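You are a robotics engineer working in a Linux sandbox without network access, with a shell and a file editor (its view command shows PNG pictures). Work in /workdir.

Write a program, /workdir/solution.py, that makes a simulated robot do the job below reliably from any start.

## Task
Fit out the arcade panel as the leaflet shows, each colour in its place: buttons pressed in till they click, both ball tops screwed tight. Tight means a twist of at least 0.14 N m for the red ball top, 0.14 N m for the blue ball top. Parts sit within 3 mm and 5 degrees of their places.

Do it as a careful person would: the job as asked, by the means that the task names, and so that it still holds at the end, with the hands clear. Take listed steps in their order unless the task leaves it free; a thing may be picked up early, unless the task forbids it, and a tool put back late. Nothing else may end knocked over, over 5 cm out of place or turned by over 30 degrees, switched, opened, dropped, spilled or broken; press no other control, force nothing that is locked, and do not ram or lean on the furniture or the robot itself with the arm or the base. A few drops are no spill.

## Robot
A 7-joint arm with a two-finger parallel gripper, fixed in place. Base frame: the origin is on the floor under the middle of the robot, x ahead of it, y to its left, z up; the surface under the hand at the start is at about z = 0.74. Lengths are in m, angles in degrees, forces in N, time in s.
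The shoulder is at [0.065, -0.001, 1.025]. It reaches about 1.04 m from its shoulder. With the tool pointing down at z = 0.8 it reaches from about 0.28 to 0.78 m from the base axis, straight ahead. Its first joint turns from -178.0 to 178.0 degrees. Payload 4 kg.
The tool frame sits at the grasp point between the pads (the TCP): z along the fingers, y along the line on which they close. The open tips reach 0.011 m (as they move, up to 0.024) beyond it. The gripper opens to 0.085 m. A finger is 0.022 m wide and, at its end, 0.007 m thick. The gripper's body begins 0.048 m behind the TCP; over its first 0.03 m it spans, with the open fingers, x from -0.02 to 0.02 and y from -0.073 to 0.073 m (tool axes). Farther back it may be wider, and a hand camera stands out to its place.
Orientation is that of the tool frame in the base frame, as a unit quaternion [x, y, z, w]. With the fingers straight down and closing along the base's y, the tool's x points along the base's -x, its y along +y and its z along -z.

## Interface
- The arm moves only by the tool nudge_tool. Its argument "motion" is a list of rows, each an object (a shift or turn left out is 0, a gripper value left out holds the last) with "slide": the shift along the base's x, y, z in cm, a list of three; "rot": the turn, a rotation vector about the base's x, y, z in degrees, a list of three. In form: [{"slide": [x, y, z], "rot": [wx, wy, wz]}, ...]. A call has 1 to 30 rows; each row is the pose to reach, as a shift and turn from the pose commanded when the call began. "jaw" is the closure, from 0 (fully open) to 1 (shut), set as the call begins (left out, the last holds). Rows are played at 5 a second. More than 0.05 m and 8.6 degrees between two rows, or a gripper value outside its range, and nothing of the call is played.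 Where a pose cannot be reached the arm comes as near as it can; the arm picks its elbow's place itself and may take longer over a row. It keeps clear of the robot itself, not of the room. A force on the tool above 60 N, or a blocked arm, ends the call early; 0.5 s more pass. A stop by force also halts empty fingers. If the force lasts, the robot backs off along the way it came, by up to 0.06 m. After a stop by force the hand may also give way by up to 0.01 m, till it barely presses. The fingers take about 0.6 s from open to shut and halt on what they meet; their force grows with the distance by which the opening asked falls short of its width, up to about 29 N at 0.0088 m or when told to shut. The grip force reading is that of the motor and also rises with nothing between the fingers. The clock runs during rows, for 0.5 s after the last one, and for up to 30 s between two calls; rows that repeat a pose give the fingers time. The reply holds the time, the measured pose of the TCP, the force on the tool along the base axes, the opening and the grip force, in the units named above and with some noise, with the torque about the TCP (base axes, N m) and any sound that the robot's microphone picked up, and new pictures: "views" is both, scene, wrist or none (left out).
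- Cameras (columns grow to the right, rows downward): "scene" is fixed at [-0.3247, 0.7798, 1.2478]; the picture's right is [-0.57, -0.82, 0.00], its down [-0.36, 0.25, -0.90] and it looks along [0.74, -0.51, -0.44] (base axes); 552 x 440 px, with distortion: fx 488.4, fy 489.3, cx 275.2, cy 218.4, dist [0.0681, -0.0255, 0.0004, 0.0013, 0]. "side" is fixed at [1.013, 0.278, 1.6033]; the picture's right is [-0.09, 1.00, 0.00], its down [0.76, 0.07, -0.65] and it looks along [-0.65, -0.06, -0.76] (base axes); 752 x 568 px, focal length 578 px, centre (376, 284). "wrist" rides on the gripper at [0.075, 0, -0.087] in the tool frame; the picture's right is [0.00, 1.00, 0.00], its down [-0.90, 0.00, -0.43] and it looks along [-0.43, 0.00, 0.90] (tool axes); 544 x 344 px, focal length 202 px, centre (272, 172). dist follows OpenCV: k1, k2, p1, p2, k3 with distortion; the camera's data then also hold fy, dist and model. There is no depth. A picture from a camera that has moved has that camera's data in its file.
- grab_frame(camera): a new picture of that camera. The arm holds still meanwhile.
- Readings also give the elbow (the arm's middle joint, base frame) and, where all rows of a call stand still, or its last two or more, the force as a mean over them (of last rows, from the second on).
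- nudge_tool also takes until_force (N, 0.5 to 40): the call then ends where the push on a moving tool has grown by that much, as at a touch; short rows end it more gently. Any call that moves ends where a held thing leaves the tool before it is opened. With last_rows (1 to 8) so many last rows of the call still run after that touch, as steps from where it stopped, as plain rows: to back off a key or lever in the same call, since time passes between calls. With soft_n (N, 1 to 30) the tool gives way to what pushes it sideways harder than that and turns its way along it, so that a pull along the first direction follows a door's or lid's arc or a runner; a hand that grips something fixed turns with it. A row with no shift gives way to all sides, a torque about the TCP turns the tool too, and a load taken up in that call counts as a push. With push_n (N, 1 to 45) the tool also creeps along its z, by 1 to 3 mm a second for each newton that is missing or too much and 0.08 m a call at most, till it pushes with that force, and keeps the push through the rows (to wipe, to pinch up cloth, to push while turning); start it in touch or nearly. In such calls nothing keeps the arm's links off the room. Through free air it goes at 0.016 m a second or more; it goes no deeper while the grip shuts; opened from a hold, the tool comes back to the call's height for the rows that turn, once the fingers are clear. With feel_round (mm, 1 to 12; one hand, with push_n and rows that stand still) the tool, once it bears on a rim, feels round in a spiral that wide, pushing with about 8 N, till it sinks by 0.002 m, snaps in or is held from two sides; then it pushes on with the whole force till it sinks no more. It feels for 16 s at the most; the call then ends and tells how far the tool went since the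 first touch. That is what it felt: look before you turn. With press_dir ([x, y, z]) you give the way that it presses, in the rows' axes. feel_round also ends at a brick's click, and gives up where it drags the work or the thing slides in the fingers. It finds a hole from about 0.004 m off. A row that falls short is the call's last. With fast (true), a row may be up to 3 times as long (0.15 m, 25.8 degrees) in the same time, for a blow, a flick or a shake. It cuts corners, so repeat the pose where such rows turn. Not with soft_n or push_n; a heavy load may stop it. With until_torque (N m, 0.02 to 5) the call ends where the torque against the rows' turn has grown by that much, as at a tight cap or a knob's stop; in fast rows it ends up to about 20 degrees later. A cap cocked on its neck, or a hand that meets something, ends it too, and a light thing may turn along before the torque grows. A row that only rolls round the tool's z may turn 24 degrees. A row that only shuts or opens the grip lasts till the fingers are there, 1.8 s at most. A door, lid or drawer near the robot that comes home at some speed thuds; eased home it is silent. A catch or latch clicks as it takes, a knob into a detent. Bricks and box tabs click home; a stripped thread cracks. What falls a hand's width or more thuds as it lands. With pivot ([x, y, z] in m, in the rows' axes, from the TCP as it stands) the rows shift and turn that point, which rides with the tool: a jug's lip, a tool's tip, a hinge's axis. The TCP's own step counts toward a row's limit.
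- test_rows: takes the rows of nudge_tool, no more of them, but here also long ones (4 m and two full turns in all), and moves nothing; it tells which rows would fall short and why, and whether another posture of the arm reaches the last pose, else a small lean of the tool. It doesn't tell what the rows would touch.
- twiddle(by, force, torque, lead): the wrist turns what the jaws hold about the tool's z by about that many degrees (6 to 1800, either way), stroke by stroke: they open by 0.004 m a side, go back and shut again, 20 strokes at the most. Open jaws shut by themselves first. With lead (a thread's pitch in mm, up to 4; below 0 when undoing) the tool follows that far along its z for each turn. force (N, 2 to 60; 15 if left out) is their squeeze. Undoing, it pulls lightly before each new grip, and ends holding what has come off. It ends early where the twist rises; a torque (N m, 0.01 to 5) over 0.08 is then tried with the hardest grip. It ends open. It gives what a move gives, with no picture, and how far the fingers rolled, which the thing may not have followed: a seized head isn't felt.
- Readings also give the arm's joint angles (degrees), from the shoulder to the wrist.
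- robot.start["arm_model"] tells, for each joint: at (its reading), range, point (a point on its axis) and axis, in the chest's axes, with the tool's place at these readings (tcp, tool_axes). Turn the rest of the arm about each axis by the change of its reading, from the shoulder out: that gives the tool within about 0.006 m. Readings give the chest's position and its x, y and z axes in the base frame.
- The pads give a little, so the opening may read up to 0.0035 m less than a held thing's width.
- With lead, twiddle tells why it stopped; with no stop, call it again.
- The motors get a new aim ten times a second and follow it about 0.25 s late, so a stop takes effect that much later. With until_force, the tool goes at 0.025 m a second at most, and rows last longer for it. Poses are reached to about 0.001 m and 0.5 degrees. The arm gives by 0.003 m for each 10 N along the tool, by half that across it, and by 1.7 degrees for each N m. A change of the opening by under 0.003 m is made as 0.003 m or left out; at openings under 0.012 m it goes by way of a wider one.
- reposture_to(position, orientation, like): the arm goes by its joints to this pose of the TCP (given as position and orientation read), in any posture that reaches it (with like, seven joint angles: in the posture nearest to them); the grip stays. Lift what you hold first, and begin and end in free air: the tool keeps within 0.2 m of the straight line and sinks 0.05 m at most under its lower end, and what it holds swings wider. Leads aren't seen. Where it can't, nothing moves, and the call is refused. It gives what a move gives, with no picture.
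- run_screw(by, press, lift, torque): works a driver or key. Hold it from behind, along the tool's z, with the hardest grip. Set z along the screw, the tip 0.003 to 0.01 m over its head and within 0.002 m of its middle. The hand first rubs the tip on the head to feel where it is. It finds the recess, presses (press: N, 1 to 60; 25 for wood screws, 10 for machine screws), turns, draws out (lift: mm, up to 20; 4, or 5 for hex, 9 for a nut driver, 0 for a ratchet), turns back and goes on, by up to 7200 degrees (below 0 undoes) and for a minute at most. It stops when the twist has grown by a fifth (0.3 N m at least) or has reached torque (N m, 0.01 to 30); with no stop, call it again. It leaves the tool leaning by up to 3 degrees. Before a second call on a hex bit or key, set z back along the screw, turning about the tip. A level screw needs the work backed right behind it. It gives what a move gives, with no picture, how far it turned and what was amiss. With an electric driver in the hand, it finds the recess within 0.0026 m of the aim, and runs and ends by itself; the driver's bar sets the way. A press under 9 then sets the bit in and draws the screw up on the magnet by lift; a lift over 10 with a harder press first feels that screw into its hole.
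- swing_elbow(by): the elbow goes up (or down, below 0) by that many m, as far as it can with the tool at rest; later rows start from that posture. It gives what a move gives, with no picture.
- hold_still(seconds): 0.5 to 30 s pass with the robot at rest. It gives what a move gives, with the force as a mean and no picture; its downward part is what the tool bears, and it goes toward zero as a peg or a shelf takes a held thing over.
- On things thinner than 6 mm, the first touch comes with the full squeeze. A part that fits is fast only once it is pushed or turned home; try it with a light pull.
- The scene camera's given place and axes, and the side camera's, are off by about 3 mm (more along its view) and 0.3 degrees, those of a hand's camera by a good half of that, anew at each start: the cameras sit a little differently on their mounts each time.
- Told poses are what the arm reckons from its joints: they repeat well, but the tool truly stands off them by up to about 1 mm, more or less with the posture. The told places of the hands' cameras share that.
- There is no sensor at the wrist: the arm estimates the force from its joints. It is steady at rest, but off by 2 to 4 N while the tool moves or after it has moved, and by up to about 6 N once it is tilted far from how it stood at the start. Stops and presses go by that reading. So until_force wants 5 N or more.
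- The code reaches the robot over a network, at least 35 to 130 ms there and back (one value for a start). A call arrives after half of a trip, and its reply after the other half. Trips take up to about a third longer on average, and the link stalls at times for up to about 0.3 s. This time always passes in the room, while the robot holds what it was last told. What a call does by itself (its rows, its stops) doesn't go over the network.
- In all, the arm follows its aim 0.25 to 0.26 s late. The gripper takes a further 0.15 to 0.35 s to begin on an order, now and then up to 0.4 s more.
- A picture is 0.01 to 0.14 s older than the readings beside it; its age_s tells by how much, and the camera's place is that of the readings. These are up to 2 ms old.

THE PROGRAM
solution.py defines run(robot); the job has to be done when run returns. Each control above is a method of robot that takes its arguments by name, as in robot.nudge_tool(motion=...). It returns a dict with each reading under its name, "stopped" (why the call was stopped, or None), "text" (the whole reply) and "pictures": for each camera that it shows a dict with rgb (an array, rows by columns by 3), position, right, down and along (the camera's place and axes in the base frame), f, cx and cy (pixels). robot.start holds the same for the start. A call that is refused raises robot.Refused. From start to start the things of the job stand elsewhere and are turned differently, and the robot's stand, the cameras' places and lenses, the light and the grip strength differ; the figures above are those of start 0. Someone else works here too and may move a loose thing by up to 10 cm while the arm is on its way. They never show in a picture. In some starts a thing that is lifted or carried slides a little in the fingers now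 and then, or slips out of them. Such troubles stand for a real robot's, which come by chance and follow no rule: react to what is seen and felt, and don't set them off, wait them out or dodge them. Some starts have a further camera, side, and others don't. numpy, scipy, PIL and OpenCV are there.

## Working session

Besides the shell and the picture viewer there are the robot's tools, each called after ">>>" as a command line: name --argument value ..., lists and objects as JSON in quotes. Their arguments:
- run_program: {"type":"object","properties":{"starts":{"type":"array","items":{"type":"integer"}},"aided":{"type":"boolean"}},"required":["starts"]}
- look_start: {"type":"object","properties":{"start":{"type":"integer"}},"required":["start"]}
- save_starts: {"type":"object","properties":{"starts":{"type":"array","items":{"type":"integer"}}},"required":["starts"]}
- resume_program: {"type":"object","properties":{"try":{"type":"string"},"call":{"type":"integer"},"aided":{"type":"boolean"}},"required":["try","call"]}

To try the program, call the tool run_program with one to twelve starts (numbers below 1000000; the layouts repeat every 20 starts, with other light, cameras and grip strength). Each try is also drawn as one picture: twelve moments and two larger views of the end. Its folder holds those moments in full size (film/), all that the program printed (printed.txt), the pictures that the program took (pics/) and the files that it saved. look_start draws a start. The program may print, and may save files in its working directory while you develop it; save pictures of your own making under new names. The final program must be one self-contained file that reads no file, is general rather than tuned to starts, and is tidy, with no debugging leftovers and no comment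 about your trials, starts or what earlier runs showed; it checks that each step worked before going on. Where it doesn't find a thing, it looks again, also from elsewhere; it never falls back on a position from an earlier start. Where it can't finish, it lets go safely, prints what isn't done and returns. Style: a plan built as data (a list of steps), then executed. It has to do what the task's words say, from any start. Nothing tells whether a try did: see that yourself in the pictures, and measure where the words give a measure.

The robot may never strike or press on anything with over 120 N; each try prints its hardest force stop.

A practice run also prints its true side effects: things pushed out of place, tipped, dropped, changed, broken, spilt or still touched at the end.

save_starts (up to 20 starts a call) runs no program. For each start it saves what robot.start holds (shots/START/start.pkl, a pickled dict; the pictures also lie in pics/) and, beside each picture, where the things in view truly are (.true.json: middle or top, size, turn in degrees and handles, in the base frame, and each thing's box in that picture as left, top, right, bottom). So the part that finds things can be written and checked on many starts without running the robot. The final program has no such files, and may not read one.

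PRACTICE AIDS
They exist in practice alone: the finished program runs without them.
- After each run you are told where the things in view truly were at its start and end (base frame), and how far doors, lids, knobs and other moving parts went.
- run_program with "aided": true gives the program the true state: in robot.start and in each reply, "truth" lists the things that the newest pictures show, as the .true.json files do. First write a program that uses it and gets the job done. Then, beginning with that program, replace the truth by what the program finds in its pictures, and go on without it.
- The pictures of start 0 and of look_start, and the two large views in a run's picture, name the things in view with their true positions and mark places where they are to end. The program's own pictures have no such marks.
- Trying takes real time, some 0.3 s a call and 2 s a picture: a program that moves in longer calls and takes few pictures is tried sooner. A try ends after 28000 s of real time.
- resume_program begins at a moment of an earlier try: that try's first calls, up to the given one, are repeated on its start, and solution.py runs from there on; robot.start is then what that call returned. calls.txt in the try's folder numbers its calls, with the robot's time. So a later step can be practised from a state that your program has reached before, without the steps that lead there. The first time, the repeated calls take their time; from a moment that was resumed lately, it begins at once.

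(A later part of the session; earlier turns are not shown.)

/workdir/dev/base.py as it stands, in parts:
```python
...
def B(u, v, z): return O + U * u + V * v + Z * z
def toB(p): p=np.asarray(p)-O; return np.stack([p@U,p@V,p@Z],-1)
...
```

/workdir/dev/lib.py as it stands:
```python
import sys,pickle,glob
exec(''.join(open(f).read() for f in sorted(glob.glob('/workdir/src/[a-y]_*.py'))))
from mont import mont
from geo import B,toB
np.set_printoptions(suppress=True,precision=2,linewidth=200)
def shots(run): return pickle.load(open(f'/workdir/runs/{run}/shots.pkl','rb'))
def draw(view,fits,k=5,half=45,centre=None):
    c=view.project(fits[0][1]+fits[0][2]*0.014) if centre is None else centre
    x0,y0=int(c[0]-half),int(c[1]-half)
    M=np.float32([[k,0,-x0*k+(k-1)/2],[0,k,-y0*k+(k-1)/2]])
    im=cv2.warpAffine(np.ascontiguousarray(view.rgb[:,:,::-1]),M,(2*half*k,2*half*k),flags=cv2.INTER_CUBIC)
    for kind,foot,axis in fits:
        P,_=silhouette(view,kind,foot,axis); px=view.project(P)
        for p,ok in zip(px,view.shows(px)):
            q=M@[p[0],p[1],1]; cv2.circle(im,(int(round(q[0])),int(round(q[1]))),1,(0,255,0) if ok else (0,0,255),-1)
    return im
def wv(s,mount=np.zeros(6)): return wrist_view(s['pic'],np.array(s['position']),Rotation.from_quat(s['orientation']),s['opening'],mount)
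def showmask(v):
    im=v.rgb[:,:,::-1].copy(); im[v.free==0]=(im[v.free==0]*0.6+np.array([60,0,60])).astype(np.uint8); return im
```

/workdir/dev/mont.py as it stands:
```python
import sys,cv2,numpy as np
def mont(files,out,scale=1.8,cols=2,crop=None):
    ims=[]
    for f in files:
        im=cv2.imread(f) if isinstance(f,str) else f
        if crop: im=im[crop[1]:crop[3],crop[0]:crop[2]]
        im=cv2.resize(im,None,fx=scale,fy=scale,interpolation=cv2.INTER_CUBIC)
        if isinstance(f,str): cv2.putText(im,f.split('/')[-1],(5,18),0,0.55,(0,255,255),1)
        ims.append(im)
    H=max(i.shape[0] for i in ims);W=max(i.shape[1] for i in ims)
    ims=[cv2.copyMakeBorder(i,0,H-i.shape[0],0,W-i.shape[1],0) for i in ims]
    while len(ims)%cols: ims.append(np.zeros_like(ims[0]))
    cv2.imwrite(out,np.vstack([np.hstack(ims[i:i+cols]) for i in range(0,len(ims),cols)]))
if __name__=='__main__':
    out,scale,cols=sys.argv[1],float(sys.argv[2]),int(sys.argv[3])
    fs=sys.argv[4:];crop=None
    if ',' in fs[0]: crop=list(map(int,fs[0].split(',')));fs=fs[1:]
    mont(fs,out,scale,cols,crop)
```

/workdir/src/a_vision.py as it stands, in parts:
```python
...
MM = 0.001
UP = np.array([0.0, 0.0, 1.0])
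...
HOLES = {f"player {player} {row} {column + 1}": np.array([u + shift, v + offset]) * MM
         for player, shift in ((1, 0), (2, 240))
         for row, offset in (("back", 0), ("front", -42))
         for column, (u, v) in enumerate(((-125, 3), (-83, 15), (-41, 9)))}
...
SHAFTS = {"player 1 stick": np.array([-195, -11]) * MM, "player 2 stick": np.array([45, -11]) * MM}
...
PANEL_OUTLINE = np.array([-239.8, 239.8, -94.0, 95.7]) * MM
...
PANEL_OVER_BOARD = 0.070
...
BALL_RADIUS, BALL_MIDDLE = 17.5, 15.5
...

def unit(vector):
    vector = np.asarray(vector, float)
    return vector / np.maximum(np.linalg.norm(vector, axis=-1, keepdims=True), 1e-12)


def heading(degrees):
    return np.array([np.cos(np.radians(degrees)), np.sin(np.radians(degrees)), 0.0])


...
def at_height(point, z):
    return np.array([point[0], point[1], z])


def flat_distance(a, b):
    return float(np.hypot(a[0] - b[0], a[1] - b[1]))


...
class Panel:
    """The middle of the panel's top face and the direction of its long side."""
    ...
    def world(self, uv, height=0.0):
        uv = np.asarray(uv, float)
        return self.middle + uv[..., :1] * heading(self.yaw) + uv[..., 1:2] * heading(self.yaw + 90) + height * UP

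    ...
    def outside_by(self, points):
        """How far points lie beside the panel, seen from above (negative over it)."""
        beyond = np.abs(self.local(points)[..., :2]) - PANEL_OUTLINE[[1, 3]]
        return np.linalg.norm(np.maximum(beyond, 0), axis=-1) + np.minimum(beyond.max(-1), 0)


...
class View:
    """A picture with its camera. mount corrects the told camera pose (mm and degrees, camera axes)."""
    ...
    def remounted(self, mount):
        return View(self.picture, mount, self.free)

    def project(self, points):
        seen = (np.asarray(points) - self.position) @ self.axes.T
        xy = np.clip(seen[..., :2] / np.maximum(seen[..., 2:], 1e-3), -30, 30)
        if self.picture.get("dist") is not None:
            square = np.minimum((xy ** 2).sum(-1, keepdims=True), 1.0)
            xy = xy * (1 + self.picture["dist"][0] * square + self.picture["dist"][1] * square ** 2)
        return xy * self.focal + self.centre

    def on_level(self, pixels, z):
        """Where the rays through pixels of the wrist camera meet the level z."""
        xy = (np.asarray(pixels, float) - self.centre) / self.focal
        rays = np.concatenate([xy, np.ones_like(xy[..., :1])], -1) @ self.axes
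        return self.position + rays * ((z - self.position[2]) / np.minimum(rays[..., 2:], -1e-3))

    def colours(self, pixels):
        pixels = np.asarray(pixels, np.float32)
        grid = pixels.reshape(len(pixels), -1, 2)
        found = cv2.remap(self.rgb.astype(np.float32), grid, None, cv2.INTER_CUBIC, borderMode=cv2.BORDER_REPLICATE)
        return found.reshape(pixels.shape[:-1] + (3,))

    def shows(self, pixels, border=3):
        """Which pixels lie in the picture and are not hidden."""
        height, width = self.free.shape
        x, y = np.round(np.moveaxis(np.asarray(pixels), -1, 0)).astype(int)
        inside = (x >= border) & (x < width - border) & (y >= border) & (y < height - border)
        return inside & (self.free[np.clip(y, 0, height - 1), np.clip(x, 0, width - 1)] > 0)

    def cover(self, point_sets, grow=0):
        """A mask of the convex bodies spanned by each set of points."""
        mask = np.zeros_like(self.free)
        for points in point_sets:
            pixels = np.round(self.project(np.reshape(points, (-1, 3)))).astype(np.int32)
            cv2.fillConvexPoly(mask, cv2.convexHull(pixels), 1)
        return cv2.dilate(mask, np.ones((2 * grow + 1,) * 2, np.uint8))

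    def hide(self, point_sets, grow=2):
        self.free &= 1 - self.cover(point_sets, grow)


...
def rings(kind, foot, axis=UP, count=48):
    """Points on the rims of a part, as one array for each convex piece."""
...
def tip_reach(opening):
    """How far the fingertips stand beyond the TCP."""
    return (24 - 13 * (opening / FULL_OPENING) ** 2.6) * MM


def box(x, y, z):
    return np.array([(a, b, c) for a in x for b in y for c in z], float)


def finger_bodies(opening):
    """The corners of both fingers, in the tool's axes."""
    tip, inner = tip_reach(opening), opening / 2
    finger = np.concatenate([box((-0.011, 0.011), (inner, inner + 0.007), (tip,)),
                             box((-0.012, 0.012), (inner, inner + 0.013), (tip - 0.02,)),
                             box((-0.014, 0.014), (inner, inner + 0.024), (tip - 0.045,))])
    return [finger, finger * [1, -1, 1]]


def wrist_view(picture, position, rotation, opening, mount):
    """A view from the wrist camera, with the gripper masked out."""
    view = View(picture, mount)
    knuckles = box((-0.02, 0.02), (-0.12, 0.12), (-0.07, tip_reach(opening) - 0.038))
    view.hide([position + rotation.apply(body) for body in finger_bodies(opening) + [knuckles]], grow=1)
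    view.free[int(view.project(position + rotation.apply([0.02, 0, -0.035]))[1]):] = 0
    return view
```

View /workdir/pics/m1.png

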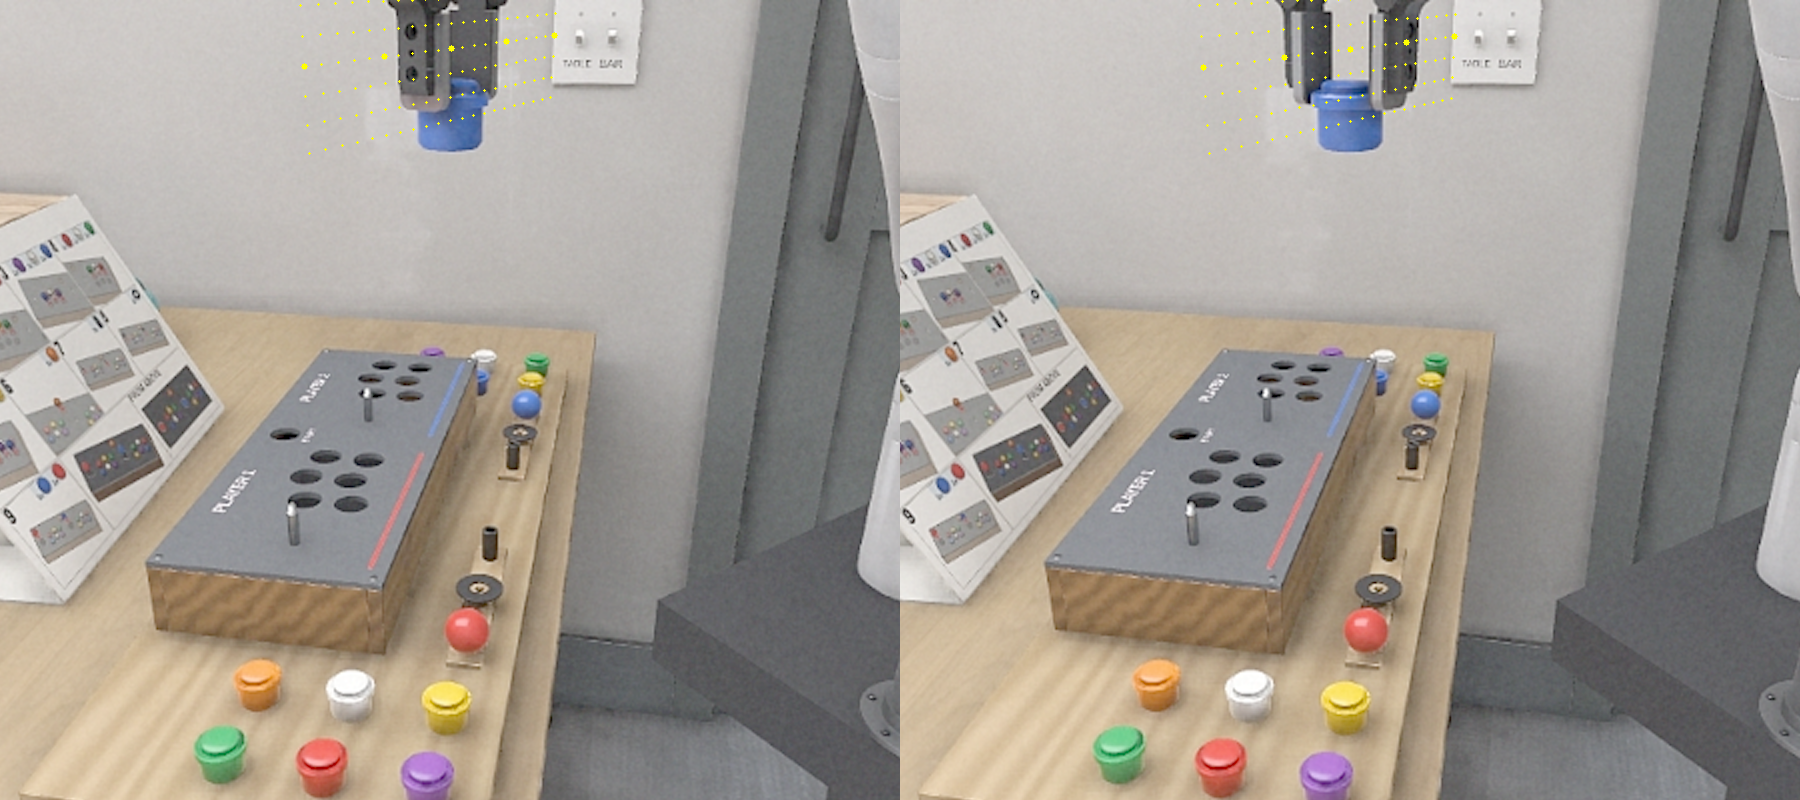

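```bash
cd /workdir && python3 - <<'E'
s=open('/workdir/src/a_vision.py').read()
i=s.index('def finger_bodies')
s=s[:i]+'''def finger_bodies(opening):
    """The corners of both fingers' pads and knuckles, in the tool's axes."""
    tip, inner = tip_reach(opening), opening / 2
    pad = np.concatenate([box((-0.011, 0.011), (inner, inner + 0.008), (tip, tip - 0.038)),
                          box((-0.008, 0.008), (inner + 0.014,), (tip - 0.006, tip - 0.038))])
    knuckle = np.concatenate([box((-0.012, 0.012), (inner, inner + 0.014), (tip - 0.033,)),
                              box((-0.018, 0.018), (inner, inner + 0.032), (tip - 0.047, tip - 0.06))])
    return [body * [1, side, 1] for body in (pad, knuckle) for side in (1, -1)]


def wrist_view(picture, position, rotation, opening, mount):
    """A view from the wrist camera, with the gripper masked out."""
    view = View(picture, mount)
    view.hide([position + rotation.apply(body) for body in finger_bodies(opening)], grow=0)
    view.free[int(view.project(position + rotation.apply([0.0, 0, -0.024]))[1]):] = 0
    return view
'''
open('/workdir/src/a_vision.py','w').write(s)
E
cat > src/c_parts.py <<'E'


# ---------------------------------------------------------------- finding the parts

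@dataclass(eq=False)
class Part:
    """A part by the middle of its foot and the axis from there to its head."""
    kind: str
    colour: str
    foot: np.ndarray
    axis: np.ndarray
    match: float = 0.0

    @property
    def name(self):
        return f"{self.colour} {self.kind}"

    @property
    def waist(self):
        """The middle of its widest part, where the fingers take it."""
        return self.foot + self.axis * WAISTS[self.kind]

    @property
    def upright(self):
        return self.axis[2] > np.cos(np.radians(12))

    def bodies(self):
        return rings(self.kind, self.foot, self.axis, count=24)

    def lowest(self):
        return min(body[:, 2].min() for body in self.bodies())


def stances(kind):
    """The axes that a part can have at rest."""
    if kind == "button":
        return [UP, -UP] + [unit(heading(turn) + 0.15 * UP) for turn in range(0, 360, 20)]
    if kind == "sleeve":
        return [UP] + [heading(turn) for turn in range(0, 180, 15)]
    return [UP]


def white_balance(view, panel):
    """The gains that make the panel's top grey."""
    uv = box(np.linspace(-0.2, 0.2, 60), np.linspace(-0.072, -0.06, 4), (0,))[:, :2]
    grey = np.median(view.colours(view.project(panel.world(uv))), axis=0)
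    return grey.mean() / grey


def colour_masks(view, panel, gains):
    """A mask for each colour of the kit, and one of the surfaces on which parts can lie."""
    balanced = cv2.GaussianBlur((view.rgb * gains / 255).astype(np.float32), (0, 0), 0.7)
    hue, saturation, value = cv2.split(cv2.cvtColor(balanced, cv2.COLOR_RGB2HSV))
    hue = (hue + 30) % 360 - 30
    corners = box(PANEL_OUTLINE[:2], PANEL_OUTLINE[2:], (0,))[:, :2]
    top = cv2.erode(view.cover([panel.world(corners)]), np.ones((3, 3))) > 0
    beside = view.cover([[panel.world(corners), panel.world(corners, -PANEL_OVER_BOARD)]], grow=1) == 0
    wood = beside & (abs(hue - 33) < 8) & (abs(saturation - 0.45) < 0.2) & (value > 0.15)

    def light_of(surface):
        surface = (surface & (view.free > 0)).astype(np.float32)
        usual = np.median(value[surface > 0]) if surface.any() else 0.4
        sums = [cv2.blur(layer, (61, 61)) for layer in (surface * np.clip(value, 0.6 * usual, 1.4 * usual), surface)]
        return (sums[0] + 0.01 * usual) / (sums[1] + 0.01)

    light = value / np.where(top, light_of(top), light_of(wood))
    vivid = saturation > (np.median(saturation[wood]) if wood.sum() > 3000 else 0.46) + 0.13
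    masks = {colour: (hue >= low) & (hue < high) & (light > 0.35) & (saturation > least if least else vivid)
             for colour, (low, high, least) in HUES.items()}
    pale = saturation < 0.27
    masks["white"] = pale & (light > np.where(top, 1.5, 0.7))
    masks["black"] = np.where(top, light < 0.78, (light < 0.36) | (pale & (light < 1.1)))
    return {colour: (mask & (top | beside) & (view.free > 0)).astype(np.uint8) for colour, mask in masks.items()}, \
        top | wood, top | beside


def disk(size):
    return cv2.getStructuringElement(cv2.MORPH_ELLIPSE, (int(size) // 2 * 2 + 1,) * 2)


def match_blob(view, blob, colour, kind, axis, level):
    """Lay a part over a blob, resting on a level; its match is the overlap of the two."""
    def centre(mask):
        moments = cv2.moments(mask, True)
        return np.array([moments["m10"], moments["m01"]]) / max(moments["m00"], 1)

    part = Part(kind, colour, np.zeros(3), axis)
    part.foot = at_height(part.foot, level - part.lowest())
    height = part.waist[2]
    goal = view.on_level(centre(blob), height)
    part.foot = part.foot + goal - part.waist
    for _ in range(2):
        shape = view.cover(part.bodies()) & view.free
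        if not shape.any():
            return part
        part.foot = part.foot + goal - view.on_level(centre(shape), height)
    shape = view.cover(part.bodies())
    part.match = (shape & blob).sum() / max(((shape & view.free) | blob).sum(), 0.75 * shape.sum(), 1)
    return part


def find_parts(view, panel, gains, colours=tuple(KINDS)):
    """The loose parts that a view shows, each as the list of what it might be, the likeliest first."""
    masks, ground, open_ground = colour_masks(view, panel, gains)
    pixels_per_metre = view.focal[0] / (view.position[2] - panel.board)
    found = []
    for colour in colours:
        filled = np.zeros_like(view.free)
        closed = cv2.morphologyEx(masks[colour], cv2.MORPH_CLOSE, disk(3))
        cv2.drawContours(filled, cv2.findContours(closed, cv2.RETR_EXTERNAL, cv2.CHAIN_APPROX_NONE)[0], -1, 1, -1)
        filled = cv2.morphologyEx(filled, cv2.MORPH_OPEN, disk(max(3, 0.007 * pixels_per_metre)))
        count, labels, stats, centres = cv2.connectedComponentsWithStats(filled)
        for index in range(1, count):
            if not 60e-6 < stats[index, cv2.CC_STAT_AREA] / pixels_per_metre ** 2 < 6000e-6:
                continue
            blob = (labels == index).astype(np.uint8)
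            around = (cv2.dilate(blob, disk(0.02 * pixels_per_metre)) > cv2.dilate(blob, disk(5))) & (view.free > 0)
            if (ground & around).sum() < 0.45 * (open_ground & around).sum():
                continue
            on_panel = panel.outside_by(view.on_level(centres[index], panel.top + 0.01)) < 0
            clear = view.remounted(view.mount)
            clear.free = view.free if on_panel else view.free & (open_ground & ~view_of_top(view, panel))
            guesses = guess_part(clear, blob, colour, panel, on_panel)
            if guesses and guesses[0].match > 0.6:
                found.append(guesses)
    return found


def view_of_top(view, panel):
    return view.cover([panel.world(box(PANEL_OUTLINE[:2], PANEL_OUTLINE[2:], (0,))[:, :2])]) > 0


def guess_part(view, blob, colour, panel, on_panel):
    """What a blob might be: the best match for each kind and way of resting, the likeliest first."""
    guesses = []
    for kind in KINDS[colour]:
        levels = [panel.top] if on_panel else [panel.board + rest for rest in RESTS[kind]]
        standing = max((match_blob(view, blob, colour, kind, UP, level) for level in levels), key=lambda part: part.match)
        guesses.append(standing)
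        if standing.match > 0.35:
            level = panel.top if on_panel else panel.board
            fallen = [match_blob(view, blob, colour, kind, axis, level) for axis in stances(kind)[1:]]
            for part in fallen:
                part.match -= 0.04
            guesses += sorted(fallen, key=lambda part: -part.match)[:2]
    return sorted(guesses, key=lambda part: -part.match)
E
python3 - <<'E'
s=open('/workdir/src/a_vision.py').read()
s=s.replace('''

def unit(vector):''','''WAISTS = {"button": 20.5 * MM, "sleeve": 14.5 * MM, "disc": 1 * MM, "ball": BALL_MIDDLE * MM}
# Heights over the board at which the parts are laid out: on it, or on the pegs and stands of the holders.
RESTS = {"button": (0.0,), "sleeve": (6 * MM,), "disc": (0.0, 16 * MM), "ball": (6 * MM,)}
KINDS = {"red": ("button", "ball"), "blue": ("button", "ball"), "yellow": ("button",), "green": ("button",),
         "purple": ("button",), "orange": ("button",), "white": ("button",), "black": ("sleeve", "disc")}
# Range of hue and least saturation; where that is None, the colour has to be more vivid than the wood.
HUES = {"red": (-25, 14, 0.4), "orange": (14, 31.5, None), "yellow": (31.5, 70, None), "green": (75, 160, 0.2),
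        "blue": (200, 250, 0.28), "purple": (250, 330, 0.25)}


def unit(vector):''',1)
open('/workdir/src/a_vision.py','w').write(s)
E
cat > dev/t9.py <<'E'
from lib import *
import time,collections
CAL=pickle.load(open('cal008.pkl','rb'))
T={'blue':[(0,0),(300,71)],'yellow':[(-300,1),(300,1)],'purple':[(-370,1),(370,141)],'white':[(-300,71),(370,71)],'red':[(-370,71),(300,141)],'orange':[(-300,141)],'green':[(-370,141),(370,1)]}
items=[(c,'button',B(u/1e3,w/1e3,.757)) for c,ps in T.items() for u,w in ps]+[('black','sleeve',B(s*.089,0,.763)) for s in(1,-1)]+[('black','disc',B(s*.155,0,.773)) for s in(1,-1)]+[('red','ball',B(-.221,0,.763)),('blue','ball',B(.221,0,.763))]
def hideholes(v,panel):
    v.hide([rings('disc',panel.world(h))[0]*0.8+0.2*panel.world(h) for h in HOLES.values()]+[np.vstack([rings('sleeve',panel.world(h,z))[0] for z in(0,.008)]) for h in SHAFTS.values()],1)
stat=collections.Counter(); ims=[]
for d in sorted(glob.glob('../runs/008*')):
    S={s['name']:s for s in shots(d.split('/')[-1])}; mid,yaw,m=CAL[d[-2:]]; panel=Panel(mid,yaw)
    g=white_balance(wv(S['over'],m),panel)
    for n in sys.argv[1:]:
        v=wv(S[n],m); hideholes(v,panel); t=time.time(); F=find_parts(v,panel,g); seen=set(); msg=[]
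        for G in F:
            p=G[0]; i=min(range(19),key=lambda i:flat_distance(items[i][2],p.waist)); c,k,f=items[i]; e=flat_distance(f,p.waist)*1000
            if e>20 or c!=p.colour: msg.append('FALSE %s %.2f %s'%(p.name,p.match,toB(p.waist).round(2))); stat['false']+=1; continue
            seen.add(i); stat['ok']+=1
            if k!=p.kind or not p.upright or e>5: msg.append('%s %s@%d,%d->%s ax%.1f e%.0f m%.2f/%.2f'%(c,k,*(toB(f)[:2]*1000),p.kind,p.axis[2],e,p.match,max([q.match for q in G if q.kind==k and q.upright]))); stat['kind' if k!=p.kind else 'pose']+=1
        for i,(c,k,f) in enumerate(items):
            sh=v.cover(rings(k,f)); vis=(sh&v.free&~view_of_top(v,panel)).sum()/max(sh.sum(),1)
            if i not in seen and vis>0.95 and v.shows(v.project(np.vstack(rings(k,f)))).all(): msg.append('MISS %s %s@%d'%(c,k,toB(f)[0]*1000)); stat['miss']+=1
        if msg: print(d[-2:],n,len(F),'%.1fs'%(time.time()-t),*msg,sep=' | ')
print(stat)
E
cd dev; python3 t9.py over left right white sleeve 2>&1 | cut -c1-420
```

```text
22 | over | 19 | 0.7s | red button@-369,70->button ax0.1 e6 m0.76/0.75 | red ball@-220,0->button ax0.1 e10 m0.80/0.78 | blue button@0,0->button ax0.1 e8 m0.80/0.75 | blue ball@220,0->button ax0.1 e9 m0.81/0.78 | green button@-369,140->button ax0.1 e9 m0.71/0.67 | purple button@-369,0->button ax0.1 e6 m0.73/0.68 | FALSE black disc 0.93 [ 0.   -0.01  0.76] | FALSE black disc 0.87 [ 0.23 -0.01  0.76] | black disc@-154,0
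22 | left | 11 | 0.4s | red ball@-220,0->button ax1.0 e4 m0.84/0.83 | blue button@0,0->button ax0.1 e7 m0.75/0.72 | purple button@-369,0->button ax0.1 e7 m0.81/0.81 | FALSE black disc 0.78 [ 0.   -0.    0.77] | black disc@-154,0->disc ax1.0 e12 m0.72/0.72 | black sleeve@88,0->sleeve ax0.0 e19 m0.65/0.54 | MISS black sleeve@-88
22 | right | 11 | 0.4s | blue button@0,0->button ax0.1 e8 m0.67/0.63 | blue ball@220,0->button ax0.1 e9 m0.81/0.78 | FALSE black disc 0.97 [0.3  0.07 0.76] | black disc@154,0->disc ax1.0 e10 m0.79/0.79 | black sleeve@-88,0->sleeve ax0.0 e20 m0.64/0.55 | MISS black sleeve@88
22 | white | 7 | 0.3s | FALSE white button 0.81 [-0.17  0.38  0.77]
22 | sleeve | 7 | 0.3s | black disc@-154,0->disc ax1.0 e10 m0.96/0.96 | FALSE black disc 0.87 [ 0.   -0.    0.77] | black disc@154,0->sleeve ax0.0 e11 m0.76/0.72 | black sleeve@88,0->sleeve ax0.0 e20 m0.77/0.76 | MISS black sleeve@-88
23 | over | 19 | 0.7s | red button@-369,70->button ax0.1 e7 m0.76/0.74 | red ball@-220,0->button ax0.1 e11 m0.82/0.81 | blue button@0,0->button ax0.1 e6 m0.78/0.75 | blue ball@220,0->button ax0.1 e7 m0.81/0.81 | green button@-369,140->button ax0.1 e8 m0.70/0.66 | purple button@-369,0->button ax0.1 e6 m0.72/0.66 | FALSE black disc 0.95 [-0.   -0.01  0.76] | FALSE black disc 0.87 [ 0.22 -0.    0.77] | black disc@-154,0
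23 | left | 11 | 0.4s | red ball@-220,0->button ax1.0 e4 m0.87/0.87 | purple button@-369,0->button ax0.1 e8 m0.83/0.81 | FALSE black disc 0.74 [-0.    0.    0.77] | black disc@-154,0->disc ax1.0 e11 m0.73/0.73 | black sleeve@88,0->sleeve ax0.0 e19 m0.61/0.54 | MISS black sleeve@-88
23 | right | 11 | 0.4s | blue button@0,0->button ax0.1 e8 m0.69/0.64 | blue ball@220,0->button ax0.1 e8 m0.82/0.79 | FALSE black disc 0.95 [0.3  0.07 0.76] | black disc@154,0->disc ax1.0 e10 m0.79/0.79 | black sleeve@-88,0->sleeve ax0.0 e19 m0.63/0.53 | MISS black sleeve@88
23 | white | 7 | 0.3s | FALSE white button 0.74 [-0.16  0.4   0.76]
23 | sleeve | 6 | 0.3s | FALSE black disc 0.85 [-0.   -0.    0.77] | black disc@-154,0->disc ax1.0 e11 m0.94/0.94 | black sleeve@88,0->sleeve ax0.0 e18 m0.78/0.76 | MISS black sleeve@-88
24 | over | 18 | 0.7s | red button@-369,70->button ax0.1 e8 m0.71/0.70 | red ball@-220,0->button ax0.1 e9 m0.78/0.74 | blue button@0,0->button ax0.1 e7 m0.77/0.74 | blue ball@220,0->button ax0.1 e9 m0.80/0.78 | yellow button@-299,1->button ax0.1 e9 m0.74/0.70 | green button@-369,140->button ax0.1 e9 m0.73/0.69 | purple button@-369,0->button ax0.1 e9 m0.61/0.58 | orange button@-299,140->button ax1.0 e6 m0.83/0.83 | FA
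24 | left | 11 | 0.4s | purple button@-369,0->button ax0.1 e6 m0.77/0.74 | black disc@-154,0->disc ax1.0 e10 m0.79/0.79 | FALSE black disc 0.76 [-0.    0.    0.77] | black sleeve@88,0->sleeve ax0.0 e19 m0.68/0.57 | MISS black sleeve@-88
24 | right | 11 | 0.4s | blue button@0,0->button ax0.1 e8 m0.60/0.56 | blue ball@220,0->button ax0.1 e8 m0.81/0.77 | green button@369,1->button ax0.1 e5 m0.80/0.80 | FALSE black disc 0.97 [0.3  0.07 0.76] | black disc@-154,0->disc ax1.0 e20 m0.80/0.80 | black disc@154,0->disc ax1.0 e10 m0.81/0.81 | MISS black sleeve@88 | MISS black sleeve@-88
24 | white | 7 | 0.3s | FALSE white button 0.62 [-0.19  0.38  0.77]
24 | sleeve | 7 | 0.3s | red ball@-220,0->button ax1.0 e7 m0.84/0.83 | FALSE black disc 0.86 [ 0.   -0.    0.77] | black disc@154,0->sleeve ax0.0 e6 m0.60/0.55 | black sleeve@88,0->sleeve ax0.0 e20 m0.74/0.70 | MISS black sleeve@-88
25 | over | 20 | 0.7s | red button@-369,70->button ax0.1 e8 m0.75/0.72 | red ball@-220,0->button ax0.1 e10 m0.80/0.77 | blue button@0,0->button ax0.1 e8 m0.80/0.79 | blue ball@220,0->button ax0.1 e9 m0.80/0.77 | green button@-369,140->button ax0.1 e9 m0.70/0.67 | purple button@-369,0->button ax0.1 e6 m0.70/0.66 | FALSE white button 0.92 [ 0.23 -0.01  0.78] | FALSE black disc 0.94 [-0.   -0.01  0.76] | black disc@-154
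25 | left | 10 | 0.4s | purple button@-369,0->button ax0.1 e7 m0.82/0.81 | FALSE black disc 0.74 [-0.   -0.    0.77] | black disc@-154,0->disc ax1.0 e11 m0.72/0.72 | MISS black sleeve@88 | MISS black sleeve@-88
25 | right | 11 | 0.4s | blue ball@220,0->button ax0.1 e10 m0.80/0.76 | blue button@0,0->button ax0.1 e8 m0.65/0.60 | FALSE black disc 0.97 [0.3  0.07 0.76] | black disc@154,0->disc ax1.0 e10 m0.83/0.83 | FALSE black sleeve 0.62 [-0.11 -0.01  0.76] | MISS black sleeve@88 | MISS black sleeve@-88
25 | sleeve | 7 | 0.3s | black disc@-154,0->disc ax1.0 e10 m0.92/0.92 | FALSE black disc 0.87 [ 0.   -0.    0.77] | black disc@154,0->sleeve ax0.0 e9 m0.71/0.67 | black sleeve@88,0->sleeve ax0.0 e19 m0.77/0.75 | MISS black sleeve@-88
26 | over | 18 | 0.7s | red button@-369,70->button ax0.1 e9 m0.72/0.68 | red ball@-220,0->button ax0.1 e11 m0.79/0.76 | blue button@0,0->button ax0.1 e7 m0.78/0.74 | yellow button@-299,1->button ax0.1 e9 m0.77/0.73 | green button@-369,140->button ax0.1 e10 m0.69/0.64 | white button@-299,70->button ax1.0 e6 m0.77/0.77 | black disc@-154,0->disc ax1.0 e11 m0.81/0.81 | FALSE black disc 0.96 [-0.   -0.01  0.76] | FALSE bl
26 | left | 10 | 0.4s | red ball@-220,0->button ax1.0 e5 m0.86/0.86 | blue button@0,0->ball ax1.0 e7 m0.81/0.81 | purple button@-369,0->button ax0.1 e6 m0.78/0.73 | black disc@-154,0->disc ax1.0 e11 m0.78/0.78 | FALSE black disc 0.76 [-0.   -0.    0.77] | MISS black sleeve@88 | MISS black sleeve@-88
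26 | right | 11 | 0.5s | blue ball@220,0->button ax0.1 e10 m0.82/0.81 | FALSE black disc 0.97 [0.3  0.07 0.76] | black disc@154,0->disc ax1.0 e11 m0.81/0.81 | FALSE black sleeve 0.69 [-0.11 -0.01  0.76] | MISS blue button@0 | MISS black sleeve@88 | MISS black sleeve@-88
26 | sleeve | 7 | 0.3s | red ball@-220,0->button ax1.0 e8 m0.86/0.84 | black disc@-154,0->disc ax1.0 e10 m0.93/0.93 | FALSE black disc 0.87 [-0.   -0.    0.77] | black sleeve@88,0->sleeve ax0.0 e18 m0.74/0.71 | black disc@154,0->sleeve ax0.0 e11 m0.62/0.45 | MISS black sleeve@-88
27 | over | 19 | 0.8s | red button@-369,70->ball ax1.0 e5 m0.75/0.74 | red ball@-220,0->button ax0.1 e9 m0.82/0.79 | blue button@0,0->button ax0.1 e6 m0.78/0.75 | blue ball@220,0->button ax0.1 e8 m0.81/0.79 | yellow button@-299,1->button ax0.1 e8 m0.77/0.75 | green button@-369,140->button ax0.1 e10 m0.69/0.65 | white button@-299,70->button ax1.0 e6 m0.76/0.76 | black disc@-154,0->disc ax1.0 e11 m0.81/0.81 | FALSE bla
27 | left | 11 | 0.5s | red ball@-220,0->button ax1.0 e4 m0.87/0.85 | blue button@0,0->button ax0.1 e8 m0.80/0.80 | purple button@-369,0->button ax0.1 e7 m0.79/0.77 | black disc@-154,0->disc ax1.0 e11 m0.81/0.81 | FALSE black disc 0.76 [-0.   -0.    0.77] | FALSE black disc 0.81 [ 0.18 -0.01  0.76] | MISS black sleeve@88 | MISS black sleeve@-88
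27 | right | 12 | 0.5s | blue ball@220,0->button ax0.1 e10 m0.83/0.80 | FALSE white button 0.70 [-0.17 -0.    0.77] | FALSE black disc 0.97 [0.3  0.07 0.76] | FALSE black disc 0.86 [-0.18 -0.01  0.76] | black disc@154,0->disc ax1.0 e11 m0.83/0.83 | MISS blue button@0 | MISS black sleeve@88
27 | sleeve | 7 | 0.3s | black disc@-154,0->disc ax1.0 e10 m0.94/0.94 | FALSE black disc 0.87 [-0.   -0.    0.77] | black disc@154,0->sleeve ax0.0 e10 m0.81/0.68 | black sleeve@88,0->sleeve ax0.0 e18 m0.75/0.75 | MISS black sleeve@-88
28 | over | 19 | 0.8s | red button@-369,70->button ax0.1 e6 m0.75/0.75 | red ball@-220,0->button ax0.1 e11 m0.81/0.78 | blue button@0,0->button ax0.1 e6 m0.77/0.76 | blue ball@220,0->button ax0.1 e8 m0.81/0.77 | green button@-369,140->button ax0.1 e10 m0.72/0.67 | purple button@-369,0->button ax0.1 e6 m0.70/0.67 | black disc@-154,0->disc ax1.0 e10 m0.71/0.71 | FALSE black disc 0.93 [-0.   -0.01  0.76] | FALSE black d
28 | left | 10 | 0.4s | FALSE black disc 0.74 [-0.    0.    0.77] | black disc@-154,0->disc ax1.0 e10 m0.67/0.67 | MISS black sleeve@88 | MISS black sleeve@-88
28 | right | 10 | 0.4s | blue ball@220,0->button ax0.1 e9 m0.81/0.77 | blue button@0,0->button ax0.1 e9 m0.65/0.61 | FALSE black disc 0.97 [0.3  0.07 0.76] | black disc@154,0->disc ax1.0 e9 m0.80/0.80 | MISS black sleeve@88 | MISS black sleeve@-88
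28 | white | 7 | 0.3s | FALSE black sleeve 0.81 [-0.16  0.41  0.76]
28 | sleeve | 7 | 0.3s | black disc@-154,0->disc ax1.0 e10 m0.96/0.96 | FALSE black disc 0.86 [-0.   -0.    0.77] | black disc@154,0->sleeve ax0.0 e4 m0.66/0.60 | black sleeve@88,0->sleeve ax0.0 e18 m0.77/0.72 | MISS black sleeve@-88
29 | over | 19 | 0.7s | red button@-369,70->button ax0.1 e8 m0.77/0.76 | red ball@-220,0->button ax0.1 e10 m0.81/0.79 | blue button@0,0->button ax0.1 e7 m0.82/0.81 | blue ball@220,0->button ax0.1 e9 m0.81/0.81 | green button@-369,140->button ax0.1 e7 m0.72/0.68 | purple button@-369,0->button ax0.1 e9 m0.70/0.69 | black disc@-154,0->disc ax1.0 e11 m0.73/0.73 | FALSE black disc 0.96 [-0.   -0.01  0.76] | FALSE black di
29 | left | 11 | 0.5s | red ball@-220,0->button ax1.0 e4 m0.88/0.87 | FALSE black disc 0.77 [-0.    0.    0.77] | black disc@-154,0->disc ax1.0 e10 m0.74/0.74 | black sleeve@88,0->sleeve ax0.0 e19 m0.65/0.56 | MISS black sleeve@-88
29 | right | 11 | 0.4s | blue button@0,0->button ax0.1 e9 m0.66/0.61 | blue ball@220,0->button ax0.1 e9 m0.82/0.80 | FALSE black disc 0.95 [0.3  0.07 0.76] | black disc@154,0->disc ax1.0 e9 m0.85/0.85 | black sleeve@-88,0->sleeve ax0.0 e19 m0.65/0.55 | MISS black sleeve@88
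29 | sleeve | 7 | 0.3s | black disc@-154,0->disc ax1.0 e10 m0.95/0.95 | FALSE black disc 0.86 [ 0.   -0.    0.77] | black sleeve@88,0->sleeve ax0.0 e19 m0.78/0.77 | black disc@154,0->sleeve ax0.0 e13 m0.65/0.46 | MISS black sleeve@-88
30 | over | 17 | 0.6s | red button@-369,70->button ax0.1 e8 m0.74/0.73 | red ball@-220,0->button ax0.1 e11 m0.82/0.78 | blue button@0,0->button ax0.1 e7 m0.80/0.75 | blue ball@220,0->button ax0.1 e9 m0.82/0.80 | green button@-369,140->button ax0.1 e7 m0.70/0.67 | purple button@369,141->button ax0.1 e7 m0.80/0.80 | purple button@-369,0->button ax0.1 e5 m0.73/0.67 | FALSE black disc 0.93 [-0.   -0.    0.77] | FALSE bla
30 | left | 10 | 0.5s | blue button@0,0->ball ax1.0 e8 m0.83/0.82 | FALSE black disc 0.75 [-0.    0.    0.77] | black disc@-154,0->disc ax1.0 e11 m0.66/0.66 | MISS black sleeve@88 | MISS black sleeve@-88
30 | right | 10 | 0.5s | red button@299,141->button ax-1.0 e0 m0.94/0.93 | blue button@0,0->button ax0.1 e9 m0.68/0.63 | blue ball@220,0->button ax0.1 e9 m0.82/0.79 | yellow button@300,1->button ax0.1 e7 m0.86/0.85 | FALSE black disc 0.98 [0.3  0.07 0.76] | black disc@154,0->disc ax1.0 e10 m0.77/0.77 | MISS black sleeve@88 | MISS black sleeve@-88
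30 | sleeve | 7 | 0.3s | black disc@-154,0->disc ax1.0 e9 m0.96/0.96 | FALSE black disc 0.86 [-0.   -0.    0.77] | black sleeve@88,0->sleeve ax0.0 e19 m0.74/0.69 | black disc@154,0->sleeve ax0.0 e10 m0.61/0.43 | MISS black sleeve@-88
31 | over | 16 | 0.7s | red button@-369,70->button ax0.1 e9 m0.72/0.69 | red ball@-220,0->button ax0.1 e7 m0.75/0.72 | blue button@0,0->button ax0.1 e7 m0.74/0.70 | yellow button@-299,1->button ax0.1 e11 m0.68/0.62 | green button@-369,140->button ax0.1 e10 m0.68/0.64 | white button@-299,70->button ax1.0 e5 m0.79/0.79 | black disc@-154,0->disc ax1.0 e10 m0.86/0.86 | black disc@154,0->disc ax1.0 e9 m0.70/0.70 | MISS pu
31 | left | 10 | 0.4s | red ball@-220,0->button ax0.1 e6 m0.82/0.82 | yellow button@-299,1->button ax0.1 e8 m0.88/0.83 | purple button@-369,0->button ax0.1 e5 m0.76/0.74 | black disc@-154,0->disc ax1.0 e9 m0.79/0.79 | FALSE black disc 0.76 [-0.    0.    0.77] | MISS black sleeve@88 | MISS black sleeve@-88
31 | right | 12 | 0.5s | blue ball@220,0->button ax0.1 e7 m0.79/0.76 | FALSE white button 0.61 [-0.15 -0.01  0.78] | FALSE black disc 0.97 [0.3  0.07 0.76] | black disc@154,0->disc ax1.0 e9 m0.86/0.86 | FALSE black sleeve 0.67 [-0.11 -0.01  0.76] | MISS blue button@0 | MISS black sleeve@-88
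31 | white | 7 | 0.3s | FALSE white button 0.69 [-0.19  0.36  0.77]
31 | sleeve | 6 | 0.3s | red ball@-220,0->button ax0.1 e9 m0.83/0.82 | FALSE black disc 0.87 [-0.   -0.    0.77] | black sleeve@88,0->sleeve ax0.0 e18 m0.75/0.71 | MISS black sleeve@-88
32 | over | 19 | 0.6s | red button@-369,70->button ax0.1 e8 m0.76/0.73 | red ball@-220,0->button ax0.1 e9 m0.80/0.79 | blue button@0,0->button ax0.1 e7 m0.81/0.80 | blue ball@220,0->button ax0.1 e8 m0.82/0.80 | green button@-369,140->button ax0.1 e10 m0.73/0.70 | purple button@-369,0->button ax0.1 e9 m0.71/0.68 | black disc@-154,0->disc ax1.0 e10 m0.71/0.71 | FALSE black disc 0.96 [-0.   -0.01  0.76] | black disc@154
32 | left | 10 | 0.4s | blue button@0,0->ball ax1.0 e8 m0.83/0.83 | purple button@-369,0->button ax0.1 e5 m0.81/0.80 | FALSE black disc 0.74 [-0.    0.    0.77] | black disc@-154,0->disc ax1.0 e9 m0.74/0.74 | MISS black sleeve@88 | MISS black sleeve@-88
32 | right | 10 | 0.4s | blue button@0,0->button ax0.1 e8 m0.68/0.63 | blue ball@220,0->button ax0.1 e8 m0.82/0.80 | FALSE black disc 0.97 [0.3  0.07 0.76] | black disc@154,0->disc ax1.0 e10 m0.79/0.79 | MISS black sleeve@88 | MISS black sleeve@-88
32 | white | 7 | 0.3s | FALSE white button 0.73 [-0.17  0.41  0.76]
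32 | sleeve | 7 | 0.3s | black disc@-154,0->disc ax1.0 e10 m0.95/0.95 | FALSE black disc 0.85 [-0.    0.    0.77] | black sleeve@88,0->sleeve ax0.0 e19 m0.76/0.71 | black disc@154,0->sleeve ax0.0 e10 m0.66/0.50 | MISS black sleeve@-88
35 | over | 18 | 0.7s | red button@-369,70->button ax0.1 e7 m0.75/0.75 | red ball@-220,0->button ax0.1 e11 m0.80/0.78 | blue button@0,0->button ax0.1 e8 m0.79/0.76 | blue ball@220,0->button ax0.1 e8 m0.82/0.80 | green button@-369,140->button ax0.1 e10 m0.66/0.64 | black disc@-154,0->disc ax1.0 e12 m0.77/0.77 | FALSE black disc 0.94 [-0.   -0.01  0.76] | black disc@154,0->disc ax1.0 e11 m0.75/0.75 | FALSE black disc 0
35 | left | 11 | 0.4s | purple button@-369,0->button ax0.1 e7 m0.81/0.78 | black disc@-154,0->disc ax1.0 e11 m0.85/0.85 | FALSE black disc 0.75 [-0.   -0.    0.77] | black sleeve@88,0->sleeve ax0.0 e20 m0.68/0.58 | MISS black sleeve@-88
35 | right | 13 | 0.4s | blue button@0,0->button ax0.1 e8 m0.60/0.56 | blue ball@220,0->button ax0.1 e9 m0.83/0.80 | FALSE black disc 0.95 [0.3  0.07 0.76] | black disc@154,0->disc ax1.0 e10 m0.81/0.81 | black disc@-154,0->sleeve ax0.0 e11 m0.67/0.66 | FALSE black sleeve 0.72 [-0.11 -0.01  0.76] | MISS black sleeve@-88
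35 | sleeve | 6 | 0.3s | black disc@-154,0->disc ax1.0 e11 m0.93/0.93 | FALSE black disc 0.86 [ 0.   -0.    0.77] | MISS black sleeve@-88
Counter({'ok': 565, 'pose': 148, 'miss': 83, 'false': 74, 'kind': 60})
```

```bash
cd /workdir/dev && cat > t10.py <<'E'
from lib import *
CAL=pickle.load(open('cal008.pkl','rb'))
PAL={'red':(0,0,255),'blue':(255,0,0),'yellow':(0,255,255),'green':(0,255,0),'purple':(255,0,255),'orange':(0,128,255),'white':(255,255,255),'black':(0,0,0)}
ims=[]
for st,n,crop in (('22','sleeve',(0,110,544,215)),('31','sleeve',(0,110,544,215)),('30','over',(30,80,330,200)),('31','over',(30,80,330,200))):
    S={s['name']:s for s in shots('008_start'+st)}; mid,yaw,m=CAL[st]; panel=Panel(mid,yaw)
    g=white_balance(wv(S['over'],m),panel); v=wv(S[n],m)
    M=colour_masks(v,panel,g)[0]; im=np.full_like(v.rgb,128)
    for c in M: im[M[c]>0]=PAL[c]
    k=900/(crop[2]-crop[0])
    for a in (v.rgb[:,:,::-1],im): ims.append(cv2.resize(a[crop[1]:crop[3],crop[0]:crop[2]],None,fx=k,fy=k,interpolation=cv2.INTER_NEAREST))
mont(ims,'../pics/m1.png',1,2)
E
python3 t10.py
```

```text
(no output)
```

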